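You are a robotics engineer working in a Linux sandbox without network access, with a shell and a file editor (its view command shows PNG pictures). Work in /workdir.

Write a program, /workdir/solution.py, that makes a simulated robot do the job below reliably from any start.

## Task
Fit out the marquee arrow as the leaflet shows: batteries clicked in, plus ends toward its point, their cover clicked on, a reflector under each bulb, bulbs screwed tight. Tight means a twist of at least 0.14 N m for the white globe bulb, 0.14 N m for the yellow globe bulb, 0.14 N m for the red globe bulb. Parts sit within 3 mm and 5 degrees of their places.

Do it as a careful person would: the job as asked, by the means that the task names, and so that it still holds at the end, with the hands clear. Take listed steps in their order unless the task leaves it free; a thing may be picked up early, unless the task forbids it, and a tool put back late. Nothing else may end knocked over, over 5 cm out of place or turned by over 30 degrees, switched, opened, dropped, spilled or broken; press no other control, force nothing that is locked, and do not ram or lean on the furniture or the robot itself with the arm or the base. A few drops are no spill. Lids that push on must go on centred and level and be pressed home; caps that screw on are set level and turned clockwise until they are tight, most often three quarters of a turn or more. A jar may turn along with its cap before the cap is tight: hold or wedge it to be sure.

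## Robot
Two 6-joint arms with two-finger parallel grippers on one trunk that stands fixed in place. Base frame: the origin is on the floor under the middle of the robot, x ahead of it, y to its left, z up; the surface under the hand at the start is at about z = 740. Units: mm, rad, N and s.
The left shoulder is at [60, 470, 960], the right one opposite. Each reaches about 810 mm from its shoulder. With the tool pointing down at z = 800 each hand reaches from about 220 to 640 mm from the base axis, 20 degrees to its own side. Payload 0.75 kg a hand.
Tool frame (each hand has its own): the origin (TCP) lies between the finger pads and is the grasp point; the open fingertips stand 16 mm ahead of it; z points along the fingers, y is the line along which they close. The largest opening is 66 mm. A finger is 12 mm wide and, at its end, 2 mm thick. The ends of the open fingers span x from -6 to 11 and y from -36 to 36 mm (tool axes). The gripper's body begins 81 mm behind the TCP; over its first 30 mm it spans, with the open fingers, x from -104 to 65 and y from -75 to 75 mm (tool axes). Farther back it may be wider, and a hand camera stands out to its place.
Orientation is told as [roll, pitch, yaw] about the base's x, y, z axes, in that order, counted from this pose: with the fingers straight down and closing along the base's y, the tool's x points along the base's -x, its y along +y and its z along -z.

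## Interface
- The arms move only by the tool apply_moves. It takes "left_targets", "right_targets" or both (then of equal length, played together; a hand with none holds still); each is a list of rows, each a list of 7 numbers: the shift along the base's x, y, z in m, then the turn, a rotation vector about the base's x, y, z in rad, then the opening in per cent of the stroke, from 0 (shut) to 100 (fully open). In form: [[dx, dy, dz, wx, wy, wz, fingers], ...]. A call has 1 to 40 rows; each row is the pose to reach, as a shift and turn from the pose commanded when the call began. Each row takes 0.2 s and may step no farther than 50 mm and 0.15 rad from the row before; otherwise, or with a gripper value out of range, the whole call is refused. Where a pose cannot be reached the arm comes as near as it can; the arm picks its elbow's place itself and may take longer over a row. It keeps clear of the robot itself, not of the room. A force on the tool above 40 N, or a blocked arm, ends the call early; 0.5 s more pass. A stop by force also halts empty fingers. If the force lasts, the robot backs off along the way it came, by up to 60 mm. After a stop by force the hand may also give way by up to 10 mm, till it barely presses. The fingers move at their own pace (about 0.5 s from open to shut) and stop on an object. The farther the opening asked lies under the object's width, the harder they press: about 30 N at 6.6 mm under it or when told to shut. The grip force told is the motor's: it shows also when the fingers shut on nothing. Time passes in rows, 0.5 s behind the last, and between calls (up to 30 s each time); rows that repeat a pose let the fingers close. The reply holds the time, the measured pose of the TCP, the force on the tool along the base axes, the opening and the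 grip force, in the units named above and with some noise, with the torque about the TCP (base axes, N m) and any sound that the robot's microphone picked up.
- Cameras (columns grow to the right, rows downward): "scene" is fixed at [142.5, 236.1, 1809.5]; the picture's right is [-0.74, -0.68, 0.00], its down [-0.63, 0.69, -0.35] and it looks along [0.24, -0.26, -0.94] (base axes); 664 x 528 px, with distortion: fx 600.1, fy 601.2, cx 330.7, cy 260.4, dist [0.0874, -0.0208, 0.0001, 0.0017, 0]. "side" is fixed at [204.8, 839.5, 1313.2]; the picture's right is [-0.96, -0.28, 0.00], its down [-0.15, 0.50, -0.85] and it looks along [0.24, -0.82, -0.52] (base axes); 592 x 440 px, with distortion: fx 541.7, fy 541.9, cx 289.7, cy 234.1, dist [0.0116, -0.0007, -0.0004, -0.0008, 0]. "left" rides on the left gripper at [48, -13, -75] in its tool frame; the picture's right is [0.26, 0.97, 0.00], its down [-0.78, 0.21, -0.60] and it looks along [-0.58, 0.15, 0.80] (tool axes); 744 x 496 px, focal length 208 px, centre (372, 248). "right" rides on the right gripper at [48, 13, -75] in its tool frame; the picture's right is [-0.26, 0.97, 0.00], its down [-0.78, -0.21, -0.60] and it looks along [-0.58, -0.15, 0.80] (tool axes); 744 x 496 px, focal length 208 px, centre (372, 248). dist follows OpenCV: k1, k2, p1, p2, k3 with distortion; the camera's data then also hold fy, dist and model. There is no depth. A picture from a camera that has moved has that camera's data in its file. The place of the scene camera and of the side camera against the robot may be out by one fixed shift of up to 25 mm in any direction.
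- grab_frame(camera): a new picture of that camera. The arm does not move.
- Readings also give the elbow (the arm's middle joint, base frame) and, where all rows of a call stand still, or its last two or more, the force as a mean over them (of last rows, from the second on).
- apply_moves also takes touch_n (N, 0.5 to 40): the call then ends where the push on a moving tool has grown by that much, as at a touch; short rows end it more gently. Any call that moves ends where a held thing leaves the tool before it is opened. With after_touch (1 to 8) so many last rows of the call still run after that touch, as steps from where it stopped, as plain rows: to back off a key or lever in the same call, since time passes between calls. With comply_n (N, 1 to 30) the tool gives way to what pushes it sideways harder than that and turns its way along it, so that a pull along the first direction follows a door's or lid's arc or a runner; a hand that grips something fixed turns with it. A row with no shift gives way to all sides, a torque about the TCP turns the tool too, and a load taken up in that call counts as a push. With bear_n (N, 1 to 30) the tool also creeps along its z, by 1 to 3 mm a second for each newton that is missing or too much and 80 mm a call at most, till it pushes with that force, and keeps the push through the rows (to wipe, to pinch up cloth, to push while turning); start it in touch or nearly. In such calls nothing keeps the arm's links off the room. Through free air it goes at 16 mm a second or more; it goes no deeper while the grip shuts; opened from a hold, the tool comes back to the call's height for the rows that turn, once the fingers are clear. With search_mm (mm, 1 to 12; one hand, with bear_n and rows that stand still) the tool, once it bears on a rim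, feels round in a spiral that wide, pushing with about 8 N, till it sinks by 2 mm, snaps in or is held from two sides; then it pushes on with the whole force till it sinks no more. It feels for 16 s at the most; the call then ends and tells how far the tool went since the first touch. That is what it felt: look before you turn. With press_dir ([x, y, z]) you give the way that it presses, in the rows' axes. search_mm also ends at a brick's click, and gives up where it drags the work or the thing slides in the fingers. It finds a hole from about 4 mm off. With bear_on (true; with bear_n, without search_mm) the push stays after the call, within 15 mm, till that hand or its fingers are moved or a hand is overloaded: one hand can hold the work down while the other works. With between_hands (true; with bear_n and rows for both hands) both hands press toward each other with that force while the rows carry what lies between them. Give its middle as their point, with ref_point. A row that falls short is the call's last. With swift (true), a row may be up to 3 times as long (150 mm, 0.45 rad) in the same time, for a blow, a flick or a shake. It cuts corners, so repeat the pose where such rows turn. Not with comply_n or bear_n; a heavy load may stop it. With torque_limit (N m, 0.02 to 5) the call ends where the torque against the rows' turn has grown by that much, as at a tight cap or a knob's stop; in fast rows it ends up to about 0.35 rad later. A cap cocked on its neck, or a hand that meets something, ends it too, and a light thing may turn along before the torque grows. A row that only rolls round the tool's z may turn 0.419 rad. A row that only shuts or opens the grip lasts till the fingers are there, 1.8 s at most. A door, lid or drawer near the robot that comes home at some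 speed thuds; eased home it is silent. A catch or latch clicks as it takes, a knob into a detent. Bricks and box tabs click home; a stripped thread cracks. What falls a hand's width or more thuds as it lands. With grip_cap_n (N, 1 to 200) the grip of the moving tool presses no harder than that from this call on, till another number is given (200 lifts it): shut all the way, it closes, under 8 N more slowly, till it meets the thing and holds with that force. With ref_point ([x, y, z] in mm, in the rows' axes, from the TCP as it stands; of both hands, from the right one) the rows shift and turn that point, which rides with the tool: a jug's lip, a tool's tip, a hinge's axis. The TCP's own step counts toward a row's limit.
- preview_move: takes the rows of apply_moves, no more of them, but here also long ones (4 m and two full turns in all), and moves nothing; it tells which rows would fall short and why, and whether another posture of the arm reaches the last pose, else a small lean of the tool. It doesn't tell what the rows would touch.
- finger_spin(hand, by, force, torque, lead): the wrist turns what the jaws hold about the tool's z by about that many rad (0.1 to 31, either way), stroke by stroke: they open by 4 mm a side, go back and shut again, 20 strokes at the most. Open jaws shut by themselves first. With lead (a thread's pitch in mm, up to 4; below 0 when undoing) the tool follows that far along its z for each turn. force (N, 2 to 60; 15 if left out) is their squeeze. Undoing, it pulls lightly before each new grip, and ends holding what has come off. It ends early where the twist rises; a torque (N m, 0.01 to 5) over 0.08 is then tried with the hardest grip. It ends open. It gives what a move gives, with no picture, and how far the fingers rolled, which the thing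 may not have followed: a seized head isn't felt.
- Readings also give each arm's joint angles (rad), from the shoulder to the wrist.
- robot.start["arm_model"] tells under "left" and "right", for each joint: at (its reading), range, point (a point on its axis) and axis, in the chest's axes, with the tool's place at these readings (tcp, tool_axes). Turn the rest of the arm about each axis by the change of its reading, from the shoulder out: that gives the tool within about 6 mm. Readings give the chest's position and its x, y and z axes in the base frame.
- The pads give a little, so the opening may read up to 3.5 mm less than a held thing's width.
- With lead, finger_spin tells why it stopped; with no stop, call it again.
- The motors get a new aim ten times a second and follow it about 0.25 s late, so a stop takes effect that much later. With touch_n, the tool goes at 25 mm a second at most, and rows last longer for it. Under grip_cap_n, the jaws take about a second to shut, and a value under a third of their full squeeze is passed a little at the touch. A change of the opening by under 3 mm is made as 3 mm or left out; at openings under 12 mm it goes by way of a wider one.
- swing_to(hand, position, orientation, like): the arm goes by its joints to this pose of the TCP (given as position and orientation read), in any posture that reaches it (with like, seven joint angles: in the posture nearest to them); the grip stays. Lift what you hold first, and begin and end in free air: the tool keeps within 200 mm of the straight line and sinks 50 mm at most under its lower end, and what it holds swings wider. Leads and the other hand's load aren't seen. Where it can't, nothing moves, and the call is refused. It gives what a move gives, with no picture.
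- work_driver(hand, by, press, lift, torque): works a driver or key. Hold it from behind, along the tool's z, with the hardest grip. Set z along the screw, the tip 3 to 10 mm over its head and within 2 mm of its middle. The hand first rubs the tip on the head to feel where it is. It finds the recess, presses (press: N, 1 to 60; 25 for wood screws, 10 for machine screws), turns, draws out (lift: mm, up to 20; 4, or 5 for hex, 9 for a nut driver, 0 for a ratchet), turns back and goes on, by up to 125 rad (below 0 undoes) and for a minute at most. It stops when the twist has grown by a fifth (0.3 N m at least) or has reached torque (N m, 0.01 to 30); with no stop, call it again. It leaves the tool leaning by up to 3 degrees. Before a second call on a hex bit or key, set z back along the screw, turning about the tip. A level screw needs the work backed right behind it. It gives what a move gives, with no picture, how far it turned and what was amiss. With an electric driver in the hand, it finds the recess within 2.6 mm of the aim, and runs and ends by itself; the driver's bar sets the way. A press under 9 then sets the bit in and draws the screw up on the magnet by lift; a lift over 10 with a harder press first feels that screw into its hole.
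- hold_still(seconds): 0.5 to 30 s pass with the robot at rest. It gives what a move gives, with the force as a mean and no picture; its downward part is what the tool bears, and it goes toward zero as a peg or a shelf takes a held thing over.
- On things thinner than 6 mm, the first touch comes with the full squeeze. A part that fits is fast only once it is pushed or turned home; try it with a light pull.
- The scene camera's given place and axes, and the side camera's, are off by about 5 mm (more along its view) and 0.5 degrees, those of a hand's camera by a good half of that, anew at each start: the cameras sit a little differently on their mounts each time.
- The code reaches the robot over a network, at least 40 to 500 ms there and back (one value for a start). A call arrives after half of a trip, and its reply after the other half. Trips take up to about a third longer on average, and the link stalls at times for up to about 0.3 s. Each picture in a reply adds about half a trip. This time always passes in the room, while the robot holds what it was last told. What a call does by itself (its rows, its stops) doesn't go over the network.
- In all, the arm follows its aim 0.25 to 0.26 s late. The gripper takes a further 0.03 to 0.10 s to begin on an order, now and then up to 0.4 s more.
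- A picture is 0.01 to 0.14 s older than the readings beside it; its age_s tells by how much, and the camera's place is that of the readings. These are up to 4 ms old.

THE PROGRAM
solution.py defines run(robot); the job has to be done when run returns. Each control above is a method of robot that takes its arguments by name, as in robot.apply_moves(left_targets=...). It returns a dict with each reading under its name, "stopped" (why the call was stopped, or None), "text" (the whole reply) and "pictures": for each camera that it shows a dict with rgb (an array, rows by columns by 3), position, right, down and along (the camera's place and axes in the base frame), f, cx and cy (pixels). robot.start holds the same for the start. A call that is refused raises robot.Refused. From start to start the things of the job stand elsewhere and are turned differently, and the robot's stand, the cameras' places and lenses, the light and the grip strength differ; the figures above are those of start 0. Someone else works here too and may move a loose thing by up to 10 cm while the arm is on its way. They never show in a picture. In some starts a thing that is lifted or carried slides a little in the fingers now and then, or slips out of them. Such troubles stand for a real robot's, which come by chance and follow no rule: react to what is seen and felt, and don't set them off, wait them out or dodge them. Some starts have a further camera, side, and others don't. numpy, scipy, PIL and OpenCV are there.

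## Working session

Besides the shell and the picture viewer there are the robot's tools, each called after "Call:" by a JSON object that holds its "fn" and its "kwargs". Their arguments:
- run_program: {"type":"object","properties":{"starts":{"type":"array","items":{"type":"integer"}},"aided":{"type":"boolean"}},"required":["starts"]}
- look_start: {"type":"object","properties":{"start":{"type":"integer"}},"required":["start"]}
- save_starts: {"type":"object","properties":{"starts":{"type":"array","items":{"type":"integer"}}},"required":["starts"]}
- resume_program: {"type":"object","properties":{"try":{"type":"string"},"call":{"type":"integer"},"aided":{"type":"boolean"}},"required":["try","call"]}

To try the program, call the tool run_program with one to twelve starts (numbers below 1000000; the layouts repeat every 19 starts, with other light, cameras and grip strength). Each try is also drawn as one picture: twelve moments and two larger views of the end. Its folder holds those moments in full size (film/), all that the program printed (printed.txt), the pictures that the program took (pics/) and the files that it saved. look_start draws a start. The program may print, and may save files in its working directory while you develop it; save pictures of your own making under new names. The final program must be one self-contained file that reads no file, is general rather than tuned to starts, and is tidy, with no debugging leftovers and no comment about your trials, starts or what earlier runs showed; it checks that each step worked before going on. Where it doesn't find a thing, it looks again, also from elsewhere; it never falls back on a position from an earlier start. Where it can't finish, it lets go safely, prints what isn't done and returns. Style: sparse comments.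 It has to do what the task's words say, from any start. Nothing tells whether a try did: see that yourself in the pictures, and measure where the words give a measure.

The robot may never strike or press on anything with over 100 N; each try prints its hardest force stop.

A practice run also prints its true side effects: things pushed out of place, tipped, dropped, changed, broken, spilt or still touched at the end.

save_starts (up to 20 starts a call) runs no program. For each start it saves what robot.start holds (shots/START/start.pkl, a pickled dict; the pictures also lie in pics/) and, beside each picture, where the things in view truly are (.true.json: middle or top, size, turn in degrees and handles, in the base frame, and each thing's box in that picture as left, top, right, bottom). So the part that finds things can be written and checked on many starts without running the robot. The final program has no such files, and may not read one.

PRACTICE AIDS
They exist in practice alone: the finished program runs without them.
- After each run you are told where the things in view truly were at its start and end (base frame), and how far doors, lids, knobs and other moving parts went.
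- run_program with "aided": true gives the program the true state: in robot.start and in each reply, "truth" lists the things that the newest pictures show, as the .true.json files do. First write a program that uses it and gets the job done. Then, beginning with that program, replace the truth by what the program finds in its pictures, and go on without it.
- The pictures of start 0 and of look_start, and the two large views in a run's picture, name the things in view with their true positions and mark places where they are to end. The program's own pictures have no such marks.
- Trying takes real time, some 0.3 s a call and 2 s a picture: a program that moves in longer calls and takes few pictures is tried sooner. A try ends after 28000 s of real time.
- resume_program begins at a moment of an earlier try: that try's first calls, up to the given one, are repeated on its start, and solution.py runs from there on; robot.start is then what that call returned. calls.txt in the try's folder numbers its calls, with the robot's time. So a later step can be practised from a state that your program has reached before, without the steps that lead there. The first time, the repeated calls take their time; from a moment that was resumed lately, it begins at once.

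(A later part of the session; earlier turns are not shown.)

View /workdir/tmp/a.png

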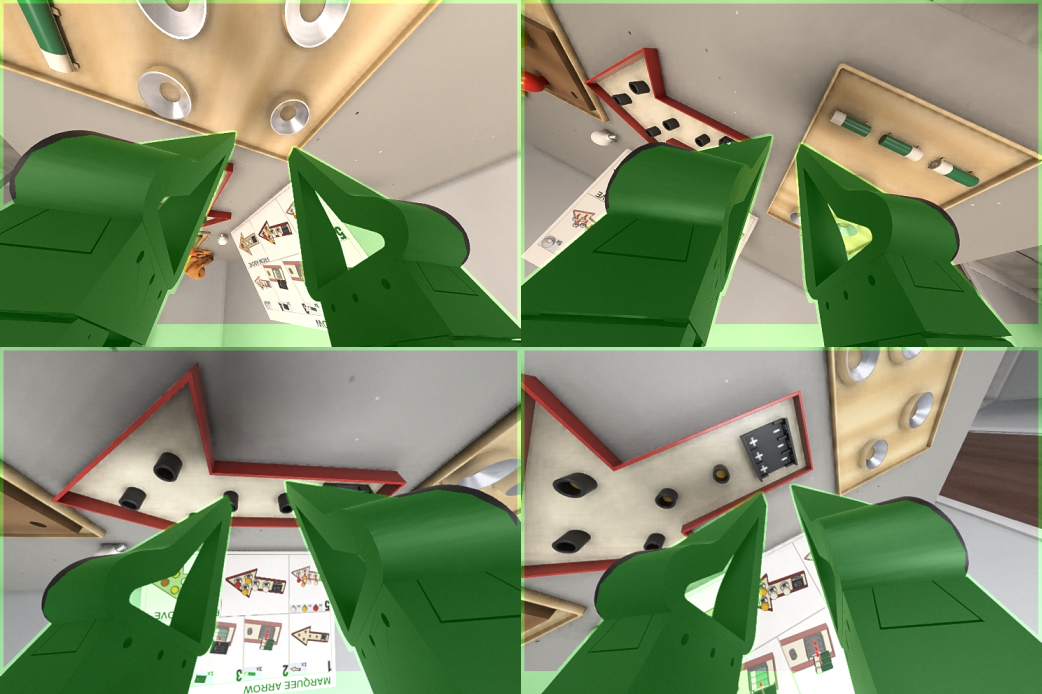

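```bash
cd /workdir && ls -la . src dev tmp runs && cat src/a_core.py
```

```text
.:
total 44
drwxr-xr-x  9 agent agent 4096 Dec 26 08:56 .
drwxr-xr-x 22 root  root  4096 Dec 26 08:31 ..
drwxr-xr-x  3 agent agent 4096 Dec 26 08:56 dev
drwxr-xr-x  2 agent agent 4096 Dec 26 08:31 pics
drwxr-xr-x  5 agent agent 4096 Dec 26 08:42 runs
drwxr-xr-x 21 agent agent 4096 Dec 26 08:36 shots
-rw-r--r--  1 agent agent 1944 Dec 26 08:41 solution.py
drwxr-xr-x  2 agent agent 4096 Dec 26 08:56 src
drwxr-xr-x  3 agent agent 4096 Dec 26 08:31 start0
drwxr-xr-x  2 agent agent 4096 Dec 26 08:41 tmp

dev:
total 526024
drwxr-xr-x 3 agent agent      4096 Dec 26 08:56 .
drwxr-xr-x 9 agent agent      4096 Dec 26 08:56 ..
-rw-r--r-- 1 agent agent  13288690 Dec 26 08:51 W.pkl
drwxr-xr-x 2 agent agent      4096 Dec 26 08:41 __pycache__
-rw-r--r-- 1 agent agent       901 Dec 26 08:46 an1.py
-rw-r--r-- 1 agent agent      2091 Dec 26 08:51 an10.py
-rw-r--r-- 1 agent agent      2635 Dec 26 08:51 an11.py
-rw-r--r-- 1 agent agent      1557 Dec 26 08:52 an12.py
-rw-r--r-- 1 agent agent       794 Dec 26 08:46 an2.py
-rw-r--r-- 1 agent agent      1101 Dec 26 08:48 an3.py
-rw-r--r-- 1 agent agent      1411 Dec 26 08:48 an4.py
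-rw-r--r-- 1 agent agent      2545 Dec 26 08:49 an5.py
-rw-r--r-- 1 agent agent      2392 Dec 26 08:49 an6.py
-rw-r--r-- 1 agent agent       916 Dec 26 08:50 an7.py
-rw-r--r-- 1 agent agent      1443 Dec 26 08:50 an8.py
-rw-r--r-- 1 agent agent      1003 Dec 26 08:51 an9.py
-rw-r--r-- 1 agent agent       978 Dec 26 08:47 cam.py
-rw-r--r-- 1 agent agent      3109 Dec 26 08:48 edge.py
-rw-r--r-- 1 agent agent 160803266 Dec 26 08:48 fits.pkl
-rw-r--r-- 1 agent agent 161141877 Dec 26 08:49 fits2.pkl
-rw-r--r-- 1 agent agent  67903499 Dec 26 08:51 fsets.pkl
-rw-r--r-- 1 agent agent      1457 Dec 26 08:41 kin.py
-rw-r--r-- 1 agent agent      1109 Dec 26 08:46 plot.py
-rw-r--r-- 1 agent agent 135411170 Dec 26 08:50 poses.pkl
-rw-r--r-- 1 agent agent      1774 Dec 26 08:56 t_cal.py

runs:
total 20
drwxr-xr-x 5 agent agent 4096 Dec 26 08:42 .
drwxr-xr-x 9 agent agent 4096 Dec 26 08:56 ..
drwxr-xr-x 4 agent agent 4096 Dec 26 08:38 002_start0
drwxr-xr-x 4 agent agent 4096 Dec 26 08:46 003_start0
drwxr-xr-x 4 agent agent 4096 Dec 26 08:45 003_start13

src:
total 36
drwxr-xr-x 2 agent agent  4096 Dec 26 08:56 .
drwxr-xr-x 9 agent agent  4096 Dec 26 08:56 ..
-rw-r--r-- 1 agent agent 11425 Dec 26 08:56 a_core.py
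-rw-r--r-- 1 agent agent 10454 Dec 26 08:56 b_see.py
-rw-r--r-- 1 agent agent  4075 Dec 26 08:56 c_cal.py

tmp:
total 12192
drwxr-xr-x 2 agent agent    4096 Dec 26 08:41 .
drwxr-xr-x 9 agent agent    4096 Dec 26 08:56 ..
-rw-r--r-- 1 agent agent  969192 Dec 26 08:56 a.png
-rw-r--r-- 1 agent agent 2033613 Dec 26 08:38 b.png
-rw-r--r-- 1 agent agent   52949 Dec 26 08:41 m_left.png
-rw-r--r-- 1 agent agent   54922 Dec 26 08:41 m_right.png
-rw-r--r-- 1 agent agent    1159 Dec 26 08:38 mont.py
-rw-r--r-- 1 agent agent 2909060 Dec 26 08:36 sc0.png
-rw-r--r-- 1 agent agent 2910255 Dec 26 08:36 sc12.png
-rw-r--r-- 1 agent agent  488804 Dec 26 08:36 sc18.png
-rw-r--r-- 1 agent agent 3031984 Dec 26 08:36 sc6.png
-rw-r--r-- 1 agent agent     577 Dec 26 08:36 tr.py
"""Fits out the marquee arrow: batteries, cover, reflectors, bulbs."""
import copy
import math
from functools import cached_property

import cv2
import numpy as np
from scipy.optimize import least_squares
from scipy.spatial.transform import Rotation

cv2.setNumThreads(1)

TABLE = 740.0
UP = np.array([0.0, 0.0, 1.0])
DOWNWARD = np.diag([-1.0, 1.0, -1.0])
STROKE = 66.0


class Trouble(Exception):
    """A step did not work."""


# ---------------------------------------------------------------- geometry

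def vec(*values):
    return np.array(values, float)


def norm(v):
    return float(np.linalg.norm(v))


def unit(v):
    return v / (np.linalg.norm(v, axis=-1, keepdims=True) + 1e-12)


def rot(v):
    return cv2.Rodrigues(np.asarray(v, float))[0]


def rotvec(R):
    return Rotation.from_matrix(R).as_rotvec()


def rot_y(a):
    c, s = math.cos(a), math.sin(a)
    return np.array([[c, 0, s], [0, 1, 0], [-s, 0, c]])


def rot_z(a):
    c, s = math.cos(a), math.sin(a)
    return np.array([[c, -s, 0], [s, c, 0], [0, 0, 1]])


def wrap(a):
    return (a + math.pi) % (2 * math.pi) - math.pi


def heading(v):
    return math.atan2(v[1], v[0])


def angle(a, b):
    return math.acos(np.clip(unit(a) @ unit(b), -1, 1))


def turn_onto(a, b):
    """The least rotation that takes direction a to direction b."""
    return rot(unit(np.cross(a, b)) * angle(a, b))


class Pose:
    def __init__(self, p, R=None):
        self.p = np.array(p, float)
        self.R = np.eye(3) if R is None else R

    def __mul__(self, other):
        return Pose(self.p + self.R @ other.p, self.R @ other.R)

    def __call__(self, points):
        return np.asarray(points, float) @ self.R.T + self.p

    @property
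    def inv(self):
        return Pose(-self.R.T @ self.p, self.R.T)

    @property
    def yaw(self):
        return heading(self.R[:, 0])

    def shifted(self, d):
        return Pose(self.p + d, self.R)

    def nudged(self, x):
        return Pose(self.p + x[:3], rot(x[3:]) @ self.R)

    def minus(self, other):
        return np.r_[self.p - other.p, rotvec(self.R @ other.R.T)]


def flat(x, y, yaw, z=TABLE):
    return Pose([x, y, z], rot_z(yaw))


def pointing(p, yaw, lean=0.0):
    """Tool pose, fingers down, that leans toward its yaw about the closing line."""
    return Pose(p, rot_z(yaw) @ rot_y(-lean) @ DOWNWARD)


# -------------------------------------------------------------------- arms

class Chain:
    """Kinematics of one arm. Errors: 6 joint zeros, 3 shifts, 2 tilts, 3 lengths."""

    def __init__(self, model, chest, errors=np.zeros(14)):
        self.model, self.chest = model, chest
        points = np.array(model['point'])
        upper = points[3] - points[1]
        hand = np.array(model['tcp']) - points[5]
        side = model['axis'][0][2]
        self.signs = vec(side, 1, 1, side, 1, side)
        self.bend = math.atan2(norm(upper[:2]), upper[2]) - model['at'][1]
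        self.lengths = vec(norm(upper), norm(points[5] - points[3]), norm(hand)) + errors[11:]
        self.zeros = errors[:6]
        self.base = Pose(chest + points[1] + errors[6:9], rot(np.r_[errors[9:11], 0]))
        self.limits = np.delete(model['range'], 2, 0)

    def frames(self, q):
        q = q + self.zeros
        waist = self.base.R @ rot_z(q[0])
        elbow = self.base.p + self.lengths[0] * (waist @ rot_y(q[1] + self.bend))[:, 2]
        forearm = waist @ rot_y(q[1] + q[2]) @ rot_z(q[3])
        wrist = elbow + self.lengths[1] * forearm[:, 2]
        R = forearm @ rot_y(q[4]) @ rot_z(q[5])
        points = [self.base.p, self.base.p, elbow, wrist, wrist, wrist]
        axes = [waist[:, 2], waist[:, 1], waist[:, 1], forearm[:, 2], forearm[:, 1], R[:, 2]]
        return Pose(wrist + self.lengths[2] * R[:, 2], R), np.array(points), np.array(axes)

    def pose(self, q):
        return self.frames(q)[0]

    def jacobian(self, q):
        tool, points, axes = self.frames(q)
        return np.vstack([np.cross(axes, tool.p - points).T, axes.T])

    def span(self, tool):
        return norm(tool.p - self.lengths[2] * tool.R[:, 2] - self.base.p)

    def joints(self, tool):
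        """Elbow-up joint angles; out of reach the arm is stretched toward the pose."""
        tool = self.base.inv * tool
        a, b, c = self.lengths
        w = tool.p - c * tool.R[:, 2]
        d = min(norm(w), a + b - 1e-6)
        q0 = heading(w)
        inner = math.acos(np.clip((a * a + d * d - b * b) / (2 * a * d), -1, 1))
        q1 = math.atan2(norm(w[:2]), w[2]) - inner - self.bend
        q2 = math.acos(np.clip((d * d - a * a - b * b) / (2 * a * b), -1, 1)) + self.bend
        M = (rot_z(q0) @ rot_y(q1 + q2)).T @ tool.R
        wrist = heading(M[:, 2]), math.acos(np.clip(M[2, 2], -1, 1)), math.atan2(M[2, 1], -M[2, 0])
        return vec(q0, q1, q2, *wrist) - self.zeros


class Arm:
    """Moves one arm in calibrated space and makes up for its joints' friction."""

    PLAY = vec(5.5, 12.5, 9.0, 4.0, 3.0, 5.0) * 1e-3
    STIFFNESS = vec(45, 100, 95, 15, 35, 10)
    SPAN = 594.0

    def __init__(self, robot, name):
        start = robot.start
        self.robot, self.name = robot, name
        self.side = 1 if name == 'left' else -1
        self.nominal = self.chain = Chain(start['arm_model'][name], np.array(start['chest position']))
        along = unit(vec(-0.5766, 0.1528 * self.side, 0.8026))
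        right = unit(np.cross(np.cross(along, [0.256 * self.side, 0.9667, 0]), along))
        self.nominal_mount = self.mount = Pose([48.2, -12.75 * self.side, -75.0],
                                               np.c_[right, np.cross(along, right), along])
        self.opening = STROKE
        self.read(start)
        self.command = Pose(self.nominal.pose(self.q).p, DOWNWARD)
        self.aim = self.nominal.joints(self.command)
        self.bias = self.aim - self.q
        self.slack = np.zeros(6)

    @property
    def tool(self):
        return self.chain.pose(self.q)

    def read(self, reply):
        def get(key):
            return np.array(reply[f'{self.name}_{key}'], float)

        turn = Rotation.from_euler('xyz', get('orientation')).as_matrix()
        self.q = self.nominal.joints(Pose(get('position'), turn @ DOWNWARD))
        self.width = float(get('width'))
        self.force, self.torque = get('wrist_force'), get('torque')
        self.reply = reply

    def reaches(self, tool, margin=0.0):
        if self.chain.span(tool) > self.SPAN - margin:
            return False
        q = self.chain.joints(tool)
        inside = (q > self.chain.limits[:, 0] + 0.1) & (q < self.chain.limits[:, 1] - 0.1)
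        return bool(inside.all() and q[4] > 0.3 and abs(q[3]) < 1.5)

    def line(self, q, goal, pace=45.0):
        """Joint rows of an eased straight move from the joints q."""
        start, end = self.chain.pose(q), self.chain.joints(goal)
        change = goal.minus(start)
        lean = np.cross(start.R[:, 2], goal.R[:, 2])
        lean = unit(lean) * angle(start.R[:, 2], goal.R[:, 2])
        steps = max(norm(change[:3]) / pace, norm(change[3:]) / 0.14, np.abs(end - q).max() / 0.2)
        count = int(1.3 * steps) + 2
        rows = []
        for t in np.linspace(0, 1, count + 1)[1:]:
            s = t + 0.3 * t * t * (1 - t) * 3 - 0.3 * t * (1 - t) ** 2
            row = self.chain.joints(Pose(start.p + s * change[:3], rot(s * lean) @ start.R))
            row[5] = q[5] + s * (end[5] - q[5])
            rows.append(row)
        return rows

    def aims(self, rows, force=None):
        """Motor aims that lead each joint through its friction, plus a force at the tool."""
        aims, last, slack = [], self.q.copy(), self.slack.copy()
        for row in rows:
            moving = np.abs(row - last) > 6e-4
            slack = np.where(moving, np.sign(row - last) * self.PLAY, slack)
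            last = np.where(moving, row, last)
            aims.append(last + self.bias + slack + self.strain(row, force))
        return aims, slack

    def strain(self, q, force):
        if force is None:
            return 0.0
        return self.chain.jacobian(q)[:3].T @ force / 1000 / self.STIFFNESS

    def send(self, aims, openings=None, **options):
        """Plays motor aims, split to the robot's limits; returns why it stopped, if it did."""
        openings = np.broadcast_to(self.opening if openings is None else openings, len(aims))
        rows, last = [], self.aim
        for aim, opening in zip(aims, openings):
            step = self.nominal.pose(aim).minus(self.nominal.pose(last))
            parts = int(max(norm(step[:3]) / 48, norm(step[3:]) / 0.145)) + 1
            rows += [(last + (aim - last) * (k + 1) / parts, opening) for k in range(parts)]
            last = aim
        while rows:
            targets = []
            for aim, opening in rows[:40]:
                change = self.nominal.pose(aim).minus(self.command)
                if norm(change[3:]) > 2.9:
                    break
                targets.append([*(change[:3] / 1000), *change[3:], 100 * opening / STROKE])
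            reply = self.robot.apply_moves(**{self.name + '_targets': targets}, **options)
            self.aim, self.opening = rows[len(targets) - 1]
            self.command = self.nominal.pose(self.aim)
            rows = rows[len(targets):]
            self.read(reply)
            if reply['stopped']:
                self.resync()
                return reply['stopped']
        return None

    def resync(self):
        """After a stop the robot commands about the pose where the tool stands."""
        self.bias, self.slack = np.zeros(6), np.zeros(6)
        self.aim = self.q.copy()
        self.command = self.nominal.pose(self.aim)

    def follow(self, rows, openings=None, free=True, **options):
        """Moves through joint rows; in free air it also learns where the friction lies."""
        before = self.q
        aims, slack = self.aims(rows)
        stopped = self.send(aims, openings, **options)
        if not stopped and free:
            resting = np.clip(self.aim - self.q - self.bias, -self.PLAY, self.PLAY)
            moved = np.abs(np.array(rows + [self.q]) - before).max(0) > 4e-3
            self.slack = np.where(moved, slack, resting)
            self.bias = self.aim - self.q - self.slack
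        elif not stopped:
            self.slack = slack
        return stopped

    def move(self, *goals, opening=None, pace=45.0, free=True, **options):
        rows = [self.q]
        for goal in goals:
            rows += self.line(rows[-1], goal, pace)
        return self.follow(rows[1:], opening, free, **options)

    def settle(self, goal, within=0.6, tries=4):
        """Corrects the pose until the tool is within so many mm of the goal."""
        for _ in range(tries):
            error = self.tool.minus(goal)
            if norm(error[:3]) + 40 * norm(error[3:]) < within + 0.15:
                break
            stopped = self.move(goal, pace=12.0)
            if stopped:
                return stopped
        return None

    def grip(self, opening, **options):
        return self.send([self.aim] * 2, np.clip(opening, 0, STROKE), **options)

    def look(self):
        picture = self.robot.grab_frame(camera=self.name)['pictures'][self.name]
        view = View(picture)
        self.q = view.q = self.nominal.joints(view.pose * self.nominal_mount.inv)
        view.arm, view.width = self, self.width
        view.pose = self.tool * self.mount
        return view
```

```bash
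cd /workdir && cat src/b_see.py src/c_cal.py
```

```text
# ----------------------------------------------------------------- cameras

FINGER_EDGES = np.array([[[-2.8, 0.33, 12.55], [-23.94, 6.14, -45.87]],
                         [[8.1, 2.52, 15.19], [14.56, 16.15, -16.82]],
                         [[7.0, 0.12, 15.86], [0.52, 0.0, 15.6]],
                         [[-19.12, 7.75, -60.96], [-19.16, 7.74, -69.96]],
                         [[18.63, 27.05, -60.08], [18.54, 27.14, -66.04]]])
FINGER_HULLS = [[[8, 0, 16], [8, 2.4, 16], [-1.6, 0, 16], [-1.6, 2.4, 16], [18.8, 5.5, -38],
                 [18.8, 25, -38], [-26.5, 6.5, -53], [-26.5, 27, -53], [-24, 7, -59], [18, 7, -59]],
                [[x, y, z] for y in (6, 27) for x, z in
                 ((18.6, -38), (23.5, -44), (25, -49), (24.6, -54), (22, -57.5), (18.6, -59), (0, -50))],
                [[x, y, z] for x in (-19.2, 18.7) for y in (7.6, 27.2) for z in (-57, -72)]]


def sample(image, uv):
    uv = np.asarray(uv, np.float32)
    shape = uv.shape[:-1]
    if not uv.size:
        return np.zeros(shape + image.shape[2:], image.dtype)
    uv = uv.reshape(-1, shape[-1] if len(shape) > 1 else 1, 2)
    values = cv2.remap(image, uv[..., 0], uv[..., 1], cv2.INTER_LINEAR, borderMode=cv2.BORDER_REPLICATE)
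    return values.reshape(shape + image.shape[2:])


class View:
    """One picture with its camera."""

    def __init__(self, picture):
        self.rgb = picture['rgb'].astype(np.float32)
        self.focal = vec(picture['f'], picture.get('fy', picture['f']))
        self.centre = vec(picture['cx'] - 0.5, picture['cy'])
        self.dist = picture.get('dist')
        u, _, v = np.linalg.svd(np.c_[picture['right'], picture['down'], picture['along']])
        self.pose = Pose(picture['position'], u @ v)
        self.arm = None

    def project(self, points, pose=None):
        pose = pose or self.pose
        local = (np.asarray(points, float) - pose.p) @ pose.R
        xy = local[..., :2] / np.maximum(local[..., 2:], 1.0)
        if self.dist is not None:
            k1, k2, p1, p2, k3 = self.dist
            x, y = xy[..., 0], xy[..., 1]
            r = np.minimum(x * x + y * y, 2)
            g = 1 + r * (k1 + r * (k2 + r * k3))
            xy = np.stack([x * g + 2 * p1 * x * y + p2 * (r + 2 * x * x),
                           y * g + 2 * p2 * x * y + p1 * (r + 2 * y * y)], -1)
        return np.clip(xy * self.focal + self.centre, -9999, 9999)

    @cached_property
    def hidden(self):
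        """Pixels at the picture's border or behind the fingers."""
        mask = np.ones(self.rgb.shape[:2], np.uint8)
        mask[3:-3, 3:-3] = 0
        if self.arm:
            mask[465:] = 1
            for side in (1, -1):
                for hull in FINGER_HULLS:
                    points = (np.array(hull) + [0, self.width / 2, 0]) * [1, side, 1]
                    uv = self.project(points, self.arm.mount).round().astype(np.int32)
                    cv2.fillConvexPoly(mask, cv2.convexHull(uv), 1)
        return cv2.dilate(mask, np.ones((5, 5), np.uint8))

    def sees(self, points):
        return sample(self.hidden, self.project(points)) == 0

    @cached_property
    def red(self):
        return self.rgb @ np.float32([1, -2, 1])

    @cached_property
    def green(self):
        return -self.red

    @cached_property
    def blue(self):
        return self.rgb @ np.float32([-1, 0, 1])

    @cached_property
    def bright(self):
        return self.rgb @ np.float32([0.3, 0.4, 0.3])

    @cached_property
    def dark(self):
        return -self.bright


# ------------------------------------------------------------ edge fitting

def segment(a, b, outward, count, feature):
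    """Edge points: (places, tangents, outward directions, the feature that is higher inside)."""
    a, b = np.asarray(a, float), np.asarray(b, float)
    places = a + np.linspace(0, 1, count)[:, None] * (b - a)
    return places, np.tile(unit(b - a), (count, 1)), np.tile(outward, (count, 1)).astype(float), feature


def arc(centre, radius, angles, feature, outward=1):
    radial = np.c_[np.cos(angles), np.sin(angles), np.zeros(len(angles))]
    return centre + radius * radial, np.cross(UP, radial), outward * radial, feature


def search_edges(view, feature, uv, normals, reach):
    """The strongest falling step of a feature along each normal: offset and strength."""
    steps = np.arange(-reach - 1, reach + 1.01, 0.5)
    along = normals[:, ::-1] * [1, -1]
    line = uv[:, None] + steps[:, None] * normals[:, None]
    image = view.rgb if feature == 'any' else getattr(view, feature)
    profile = sum(sample(image, line + k * along[:, None]) for k in (-1, 0, 1)) / 3
    slope = cv2.GaussianBlur(profile[:, :-2] - profile[:, 2:], (5, 1), 1.0)
    if feature == 'any':
        colour = slope - slope.mean(2, keepdims=True)
        slope = np.sqrt((slope ** 2).mean(2) + 4 * (colour ** 2).sum(2))
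    steps = steps[1:-1]
    best = np.argmax((slope * (1 - 0.5 * (steps / reach) ** 2))[:, 1:-1], 1) + 1
    a, b, c = (slope[np.arange(len(best)), best + k] for k in (-1, 0, 1))
    offset = steps[best] + 0.5 * np.clip(0.5 * (a - c) / np.minimum(a - 2 * b + c, -1e-6), -1, 1)
    return offset, b * ((b >= a) & (b >= c))


class Fit:
    """A model's pose from its edges in one picture, held near a prior pose by spread."""

    def __init__(self, view, model, prior, spread, reaches=(8, 5, 3, 2), start=None, masked=True):
        self.pose, self.score, self.count, self.info = start or prior, 0.0, 0, np.zeros((6, 6))
        spread = np.asarray(spread, float)
        self.stiffness = np.linalg.inv(spread) if spread.ndim == 2 else np.diag(1 / spread ** 2)
        for reach in reaches:
            places, targets, normals, total = self.measure(view, model, reach, masked)
            if len(places) < 6:
                self.score, self.count = 0.0, 0
                return
            for scale in (reach / 2, reach / 4, max(reach / 6, 0.35)):
                misfit = self.step(view, prior, places, targets, normals, scale)
            self.count = int((np.abs(misfit) < 0.8).sum())
            self.score = self.count / total

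    def measure(self, view, model, reach, masked):
        found, total = [], 0
        for places, tangents, outward, feature in model(self.pose.inv(view.pose.p)):
            world = self.pose(places)
            uv = view.project(world)
            along = unit(view.project(self.pose(places + 0.1 * tangents)) - uv)
            normals = along[:, ::-1] * [1, -1]
            normals *= np.sign(((view.project(self.pose(places + 0.1 * outward)) - uv) * normals).sum(1))[:, None]
            seen = view.sees(world) if masked else ((uv > 4) & (uv < vec(*view.rgb.shape[1::-1]) - 5)).all(1)
            if not seen.any():
                continue
            total += seen.sum()
            places, uv, normals = places[seen], uv[seen], normals[seen]
            offset, strength = search_edges(view, feature, uv, normals, reach)
            targets = uv + offset[:, None] * normals
            good = strength > 4
            if masked:
                good &= sample(view.hidden, targets) == 0
            found.append(np.c_[places, targets, normals][good])
        found = np.vstack(found) if found else np.zeros((0, 7))
        return found[:, :3], found[:, 3:5], found[:, 5:], total

    def step(self, view, prior, places, targets, normals, scale):
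        world = self.pose(places)
        uv = view.project(world)
        misfit = ((uv - targets) * normals).sum(1)
        slopes = np.stack([((view.project(world + 0.01 * e) - uv) * normals).sum(1) for e in np.eye(3)], 1) / 0.01
        J = np.c_[slopes, np.cross(world - self.pose.p, slopes)]
        weights = 1 / (1 + (misfit / scale) ** 2) ** 2 / max(0.6, scale) ** 2
        self.info = J.T @ (weights[:, None] * J)
        pull = J.T @ (weights * misfit) + self.stiffness @ self.pose.minus(prior)
        change = -np.linalg.solve(self.info + self.stiffness, pull)
        self.pose = self.pose.nudged(change)
        return misfit + J @ change

    @property
    def doubt(self):
        return np.sqrt(np.diag(np.linalg.inv(self.info + self.stiffness)))


def finger_model(width):
    outward = [[-1, 0, 0], [1, 1, 0], [0, 0, 1], [-1, 0, 0], [1, 1, 0]]
    edges = []
    for side in (vec(1, 1, 1), vec(1, -1, 1)):
        for ends, out, count in zip(FINGER_EDGES + [0, width / 2, 0], outward, (14, 12, 4, 6, 4)):
            edges.append(segment(*(ends * side), side * out, count, 'dark'))
    return lambda eye: edges


# --------------------------------------------------------------- the arrow

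OUTLINE = np.array([[-190, -46.9], [15.2, -46.9], [15.2, -114.75], [190, 0],
                    [15.2, 114.75], [15.2, 46.9], [-190, 46.9]])
WALL, WALL_TOP, FLOOR = 2.7, 19.9, 3.3
SOCKETS = np.array([[-67.9, 0, 0], [2.15, 0, 0], [56.2, 44.95, 0], [56.2, -44.95, 0], [112.2, 0, 0]])
SOCKET_RADIUS, SOCKET_TOP = 9.35, 21.8
HOLDER = vec(-138, 0, 0)
SLOT_PITCH = 18.2


def walls():
    for a, b in zip(OUTLINE, np.roll(OUTLINE, -1, 0)):
        along = unit(np.r_[b - a, 0])
        yield np.r_[a, 0], np.r_[b, 0], along, np.cross(along, UP)


def tube_edges(eye, foot, radius, height, feature, count=9):
    """Outline of an upright cylinder."""
    facing = heading(eye - foot)
    half = math.acos(min(1, radius / norm((eye - foot)[:2])))
    return [arc(foot, radius, facing + half * np.linspace(-0.85, 0.85, count), feature),
            arc(foot + height * UP, radius, facing + math.pi + (math.pi - half) * np.linspace(-0.9, 0.9, count), feature)]


def arrow_model(bare=range(5)):
    """Outline of the red walls and of the sockets that are still bare."""
    def edges(eye):
        parts = []
        for a, b, along, out in walls():
            ahead = (eye - a) @ out
            a, b, count = a + 6 * along, b - 6 * along, int(norm(b - a) / 6)
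            outer = UP * (0 if ahead > 0 else WALL_TOP)
            inner = UP * (FLOOR if ahead < -WALL else WALL_TOP) - WALL * out
            parts += [segment(a + outer, b + outer, out, count, 'red'), segment(a + inner, b + inner, -out, count, 'red')]
        for k in bare:
            parts += tube_edges(eye, SOCKETS[k] + FLOOR * UP, SOCKET_RADIUS, SOCKET_TOP - FLOOR, 'dark', 6)
        return merged(parts)
    return edges


def merged(parts):
    features = sorted({part[3] for part in parts})
    return [(*(np.vstack([part[k] for part in parts if part[3] == feature]) for k in range(3)), feature)
            for feature in features]


# ------------------------------------------------------------- calibration

class Calibration:
    """Estimates an arm's joint zeros and its camera's mount from views of the arrow and the fingers."""

    SPREAD = np.r_[0.02, 0.015, 0.015, 0.04, 0.03, 0.06, 3, 3, 3, 0.004, 0.004, 1, 1, 1, 3, 3, 3, 0.004, 0.004, 0.004]
    SCATTER = vec(0.3, 0.3, 0.3, 0.0012, 0.0012, 0.0012)

    def __init__(self, arms, arrow):
        self.arms, self.guess = arms, vec(*arrow.p[:2], arrow.yaw)
        self.spread = np.r_[np.tile(self.SPREAD, len(arms)), 20, 20, 0.03]
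        self.x = np.zeros(len(self.spread))
        self.cov = np.eye(len(self.x))
        self.sightings, self.fingers = [], []

    def unpack(self, x, arm):
        k = len(self.SPREAD) * self.arms.index(arm)
        errors = (x * self.spread)[k:k + len(self.SPREAD)]
        return Chain(arm.nominal.model, arm.nominal.chest, errors[:14]), arm.nominal_mount.nudged(errors[14:])

    def arrow(self, x):
        return flat(*(self.guess + (x * self.spread)[-3:]))

    def misfits(self, x):
        parts = {arm: self.unpack(x, arm) for arm in self.arms}
        rows = []
        for arm, q, seen, weight in self.sightings:
            chain, mount = parts[arm]
            rows.append(weight @ seen.minus((chain.pose(q) * mount).inv * self.arrow(x)))
        for arm, seen, weight in self.fingers:
            rows.append(weight @ seen.minus(parts[arm][1].inv))
        return np.concatenate([row / (1 + row @ row / 60) ** 0.25 for row in rows] + [x])

    def weight(self, fit, camera, scatter):
        """The fitted pose in the camera's frame, and the weight of an error in it."""
        turn = np.kron(np.eye(2), camera.R.T)
        cov = turn @ np.linalg.inv(fit.info + 1e-6 * np.eye(6)) @ turn.T
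        seen = camera.inv * fit.pose
        lever = np.eye(6)
        lever[:3, 3:] = np.cross(np.eye(3), seen.p).T
        cov += lever @ np.diag(scatter ** 2) @ lever.T
        return seen, np.linalg.inv(np.linalg.cholesky(cov))

    def solve(self):
        result = least_squares(self.misfits, self.x, method='lm', xtol=1e-4, ftol=1e-4)
        self.x, self.cov = result.x, np.linalg.inv(result.jac.T @ result.jac)
        for arm in self.arms:
            arm.chain, arm.mount = self.unpack(self.x, arm)

    def add_fingers(self, view):
        arm = view.arm
        own = copy.copy(view)
        own.pose = arm.mount
        fit = Fit(own, finger_model(view.width), Pose([0, 0, 0]), [3, 3, 3, 0.005, 0.005, 0.005],
                  (22, 14, 8, 4, 2), masked=False)
        if fit.score > 0.6:
            self.fingers.append((arm, *self.weight(fit, arm.mount, self.SCATTER / 2)))
            self.solve()
        return fit.score > 0.6

    def add_arrow(self, view):
        def expected(x):
            chain, mount = self.unpack(x, view.arm)
            return view.pose * (chain.pose(view.q) * mount).inv * self.arrow(x)

        view.pose = view.arm.chain.pose(view.q) * view.arm.mount
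        prior = expected(self.x)
        J = np.array([expected(self.x + 0.01 * e).minus(prior) for e in np.eye(len(self.x))]).T / 0.01
        cov = 2 * J @ self.cov @ J.T + np.diag((4 * self.SCATTER) ** 2)
        draws = np.random.default_rng(0).multivariate_normal(np.zeros(6), cov, 3000)
        middle = np.vstack([segment(a, b, out, 12, '')[0] - out * WALL / 2 + UP * 12 for a, b, _, out in walls()])
        turned = np.einsum('nij,kj->nki', Rotation.from_rotvec(draws[:, 3:]).as_matrix() @ prior.R, middle)
        redness = cv2.GaussianBlur(np.clip(view.red, 0, 50) * (view.hidden == 0), (0, 0), 2.0)
        scores = sample(redness, view.project(turned + prior.p + draws[:, None, :3])).sum(1)
        fits = [Fit(view, arrow_model(), prior, cov, (12, 8, 5, 3, 2), prior.nudged(draws[k]))
                for k in np.argsort(-scores)[:5]]
        fit = max(fits, key=lambda f: f.count)
        good = fit.score > 0.6 and fit.count > 80
        if good:
            self.sightings.append((view.arm, view.q, *self.weight(fit, view.pose, self.SCATTER)))
            self.solve()
        return good
```

```bash
cd /workdir && cat solution.py && cat tmp/mont.py tmp/tr.py && cat dev/t_cal.py && ls shots/0 shots/0/pics runs/003_start0 && python3 -c "
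import json
d=json.load(open('shots/0/pics/000_scene.true.json'))
print(type(d)); print(json.dumps(d)[:2500])"
```

```text
import sys,pickle,cv2,os
sys.path.insert(0,'/workdir/dev')
from kin import *
def run(robot):
    r=robot.start; log=[]
    C={h:[pose(r,h)[0],R0.copy()] for h in ('left','right')}
    K={h:Kin(r,h) for h in C}
    def send(h,poses,w,tag):
        p0,Rc=C[h]
        rows=[list((p-p0)/1000)+list(lg(R@Rc.T))+[w] for p,R in poses]
        r=robot.apply_moves(**{h+'_targets':rows})
        C[h]=list(poses[-1])
        if r['stopped']: print('STOP',r['text'])
        r.pop('truth',0)
        log.append(dict(h=h,poses=poses,w=w,r=r,tag=tag))
    def go(h,p,R,w=100,tag='go',dither=0):
        p0,Rc=C[h];p=np.array(p,float)
        d=p-p0; v=lg(R@Rc.T)
        n=int(max(np.linalg.norm(d)/40,np.linalg.norm(v)/0.14))+1
        poses=[(p0+d*(i+1)/n,rv(v*(i+1)/n)@Rc) for i in range(n)]
        send(h,poses,w,tag)
    def pic(c):
        q=robot.grab_frame(camera=c)
        log[-1].setdefault('pics',{})[c]=q['pictures'][c]; log[-1]['truth']=q.get('truth')
    rng=np.random.default_rng(1)
    for h,sg in(('left',1),('right',-1)):
        other='right' if h=='left' else 'left'
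        go(other,[350,-sg*400,1000],R0)
        sh=np.array([60,470*sg])
        k=0
        while k<36:
            p=np.array([rng.uniform(380,560),sg*rng.uniform(-60,200),rng.uniform(800,900)])
            rad=p[:2]-sh; az=np.arctan2(rad[1],rad[0])
            tilt=rng.uniform(0,0.55); a2=az+rng.uniform(-.6,.6)
            if p[2]<800+60*tilt: continue
            R=rv(np.array([np.sin(a2),-np.cos(a2),0])*tilt)@rv([0,0,az+rng.uniform(-1.3,1.3)])@R0
            wr=p-200*R[:,2]
            if np.linalg.norm(wr-[60,470*sg,960])>592: continue
            go(h,p,R,[100,100,100,60,30,0][k%6]); pic(h); k+=1
        go(h,[420,sg*150,850],R0)
        for ax in range(3):
            for s in [1]*5+[-1]*7+[1]*2:
                p=C[h][0].copy();p[ax]+=3*s
                go(h,p,R0,tag='step')
    pickle.dump(dict(log=log,start=robot.start),open('log.pkl','wb'))
import cv2,sys,numpy as np
def mont(files,out,cols=2,scale=1.0,crop=None,label=True):
    ims=[]
    for f in files:
        im=cv2.imread(f) if isinstance(f,str) else f
        if crop: im=im[crop[1]:crop[3],crop[0]:crop[2]]
        if scale!=1: im=cv2.resize(im,None,fx=scale,fy=scale,interpolation=cv2.INTER_CUBIC if scale>1 else cv2.INTER_AREA)
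        im=im.copy()
        if label and isinstance(f,str): cv2.putText(im,f.split('/')[-1][:-4],(4,14),0,0.5,(0,255,255),1)
        ims.append(im)
    h=max(i.shape[0] for i in ims);w=max(i.shape[1] for i in ims)
    ims=[np.pad(i,((0,h-i.shape[0]),(0,w-i.shape[1]),(0,0))) for i in ims]
    while len(ims)%cols: ims.append(np.zeros_like(ims[0]))
    cv2.imwrite(out,np.vstack([np.hstack(ims[k:k+cols]) for k in range(0,len(ims),cols)]))
if __name__=='__main__':
    import argparse
    a=argparse.ArgumentParser();a.add_argument('f',nargs='+');a.add_argument('-c',type=int,default=2);a.add_argument('-s',type=float,default=1);a.add_argument('-r',default=None);a.add_argument('-o',default='/workdir/tmp/a.png')
    a=a.parse_args()
    mont(a.f,a.o,a.c,a.s,[int(x) for x in a.r.split(',')] if a.r else None)
import json,glob
def truth(i):
    out={}
    for f in glob.glob(f'/workdir/shots/{i}/pics/*.true.json'):
        for t in json.load(open(f))['things']:
            out[(t['name'],tuple(t['centre']))]=t
    return list(out.values())
if __name__=='__main__':
  for i in range(19):
    T=truth(i)
    print('---',i)
    def s(t): return '(%d,%d,%d y%d t%d)'%(*t['centre'],t['yaw'],t['tilt'])
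    for nm in sorted(set(t['name'] for t in T)):
        L=[t for t in T if t['name']==nm]
        if 'reflector' in nm and i>2: continue
        print('  ',nm,' '.join(s(t) for t in L))
import sys,pickle,time
exec(''.join(open(f'/workdir/src/{f}.py').read() for f in('a_core','b_see','c_cal')))
sys.path.insert(0,'/workdir/tmp');from mont import mont
np.set_printoptions(linewidth=200,suppress=True,precision=2)
class R: pass
for run,c in [('003_start0',(523+15,-23-10,-95+1)),('003_start13',(527-20,-133+12,-90))]:
    D=pickle.load(open(f'/workdir/runs/{run}/log.pkl','rb'));r=R();r.start=D['start']
    arms=[Arm(r,h) for h in('left','right')];cal=Calibration(arms,flat(c[0],c[1],np.radians(c[2])))
    def view(arm,e):
        r.grab_frame=lambda camera:dict(pictures=e['pics']);arm.read(e['r']);return arm.look()
    t=time.time();ims=[]
    for N in (5,18):
      for arm in arms:
        L=[e for e in D['log'] if e['h']==arm.name and 'pics' in e and e['w']==100]
        for k,e in enumerate(L[:N]):
            if N>5 and k<5: continue
            v=view(arm,e)
            if k<3: print(cal.add_fingers(v),end=' ')
            print(cal.add_arrow(v),end='; ')
      print(time.time()-t);x=cal.x*cal.spread;S=np.r_[[1e3]*6,1,1,1,1e3,1e3,1,1,1,1,1,1,1e3,1e3,1e3]
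      print(x[:20]*S,'\n',x[20:40]*S,cal.arrow(cal.x).p,np.degrees(cal.arrow(cal.x).yaw))
      for arm in arms:
        E=[]
        for e in [e for e in D['log'] if e['h']==arm.name and 'pics' in e and e['w']!=100]:
            v=view(arm,e);A=cal.arrow(cal.x);f=Fit(v,arrow_model(),A,[3,3,3,.01,.01,.01])
            P=arm.tool.p*[1,1,0]+[0,0,760];E.append(np.r_[f.pose(A.inv(P))-P,f.pose.minus(A)[3:]*1000,f.score])
            if len(ims)<4 and len(E)<3: im=v.rgb[...,::-1].copy();im[v.hidden>0,1]+=60;ims.append(im.clip(0,255).astype(np.uint8))
        E=np.array(E);print('  test',arm.name,'mean',E.mean(0),'sd',E.std(0),'minscore',E[:,6].min())
mont(ims,'/workdir/tmp/a.png',2,.7)
runs/003_start0:
calls.txt
film
film.png
log.pkl
pics
printed.txt
solution.py

shots/0:
pics
start.pkl

shots/0/pics:
000_left.json
000_left.png
000_left.true.json
000_right.json
000_right.png
000_right.true.json
000_scene.json
000_scene.png
000_scene.true.json
000_side.json
000_side.png
000_side.true.json
<class 'dict'>
{"time_s": 0.0, "things": [{"name": "red marquee arrow", "centre": [523.0, -23.0, 752.0], "size": [380.0, 230.0, 25.0], "yaw": -95.0, "tilt": 0, "foot_top_z": [740.0, 765.0], "box": [176, 172, 346, 318]}, {"name": "silver reflector", "centre": [457.0, 395.0, 752.0], "size": [48.0, 48.0, 16.0], "yaw": 90.0, "tilt": 0, "foot_top_z": [744.0, 760.0], "box": [109, 411, 141, 442]}, {"name": "silver reflector", "centre": [457.0, 317.0, 752.0], "size": [48.0, 48.0, 16.0], "yaw": 90.0, "tilt": 0, "foot_top_z": [744.0, 760.0], "box": [145, 376, 176, 406]}, {"name": "silver reflector", "centre": [458.0, 239.0, 752.0], "size": [48.0, 48.0, 16.0], "yaw": 90.0, "tilt": 0, "foot_top_z": [744.0, 760.0], "box": [180, 343, 209, 372]}, {"name": "silver reflector", "centre": [573.0, 343.0, 752.0],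 "size": [48.0, 48.0, 16.0], "yaw": 12.0, "tilt": 0, "foot_top_z": [744.0, 760.0], "box": [89, 343, 120, 372]}, {"name": "silver reflector", "centre": [587.0, 251.0, 752.0], "size": [48.0, 48.0, 16.0], "yaw": -27.0, "tilt": 0, "foot_top_z": [744.0, 760.0], "box": [125, 300, 155, 328]}, {"name": "green battery", "centre": [372.0, 386.0, 751.0], "size": [50.0, 14.0, 14.0], "yaw": -90.0, "tilt": 0, "foot_top_z": [744.0, 758.0], "box": [149, 445, 177, 474]}, {"name": "green battery", "centre": [372.0, 316.0, 751.0], "size": [50.0, 14.0, 14.0], "yaw": 90.0, "tilt": 0, "foot_top_z": [744.0, 758.0], "box": [181, 411, 209, 440]}, {"name": "green battery", "centre": [373.0, 246.0, 751.0], "size": [50.0, 14.0, 14.0], "yaw": -90.0, "tilt": 0, "foot_top_z": [744.0, 758.0], "box": [212, 391, 223, 408]}, {"name": "battery cover", "centre": [401.0, -355.0, 754.0], "size": [65.0, 57.0, 20.0], "yaw": -90.0, "tilt": 0, "foot_top_z": [744.0, 764.0], "box": [411, 140, 454, 180]}, {"name": "white globe bulb", "centre": [488.0, -395.0, 775.0], "size": [40.0, 40.0, 58.0], "yaw": 90.0, "tilt": 0, "foot_top_z": [746.0, 804.0], "box": [405, 101, 424, 123]}, {"name": "white globe bulb", "centre": [690.0, -273.0, 755.0], "size": [40.0, 40.0, 58.0], "yaw": 143.0, "tilt": 69, "foot_top_z": [724.0, 787.0], "box": [286, 90, 313, 111]}, {"name": "yellow globe bulb", "centre": [578.0, -429.0, 775.0], "size": [40.0, 40.0, 58.0], "yaw": 90.0, "tilt": 0, "foot_top_z": [746.0, 804.0], "box": [382, 66, 398, 79]}, {"name": "yellow globe bulb", "centre": [488.0, -315.0, 775.0], "size": [40.0, 40.0, 58.0], "yaw": 90.0, "tilt": 0, "foot_top_z": [746.0, 804.0], "box": [378, 127, 398, 148]}, {"name": "red globe bulb", "centre":
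```

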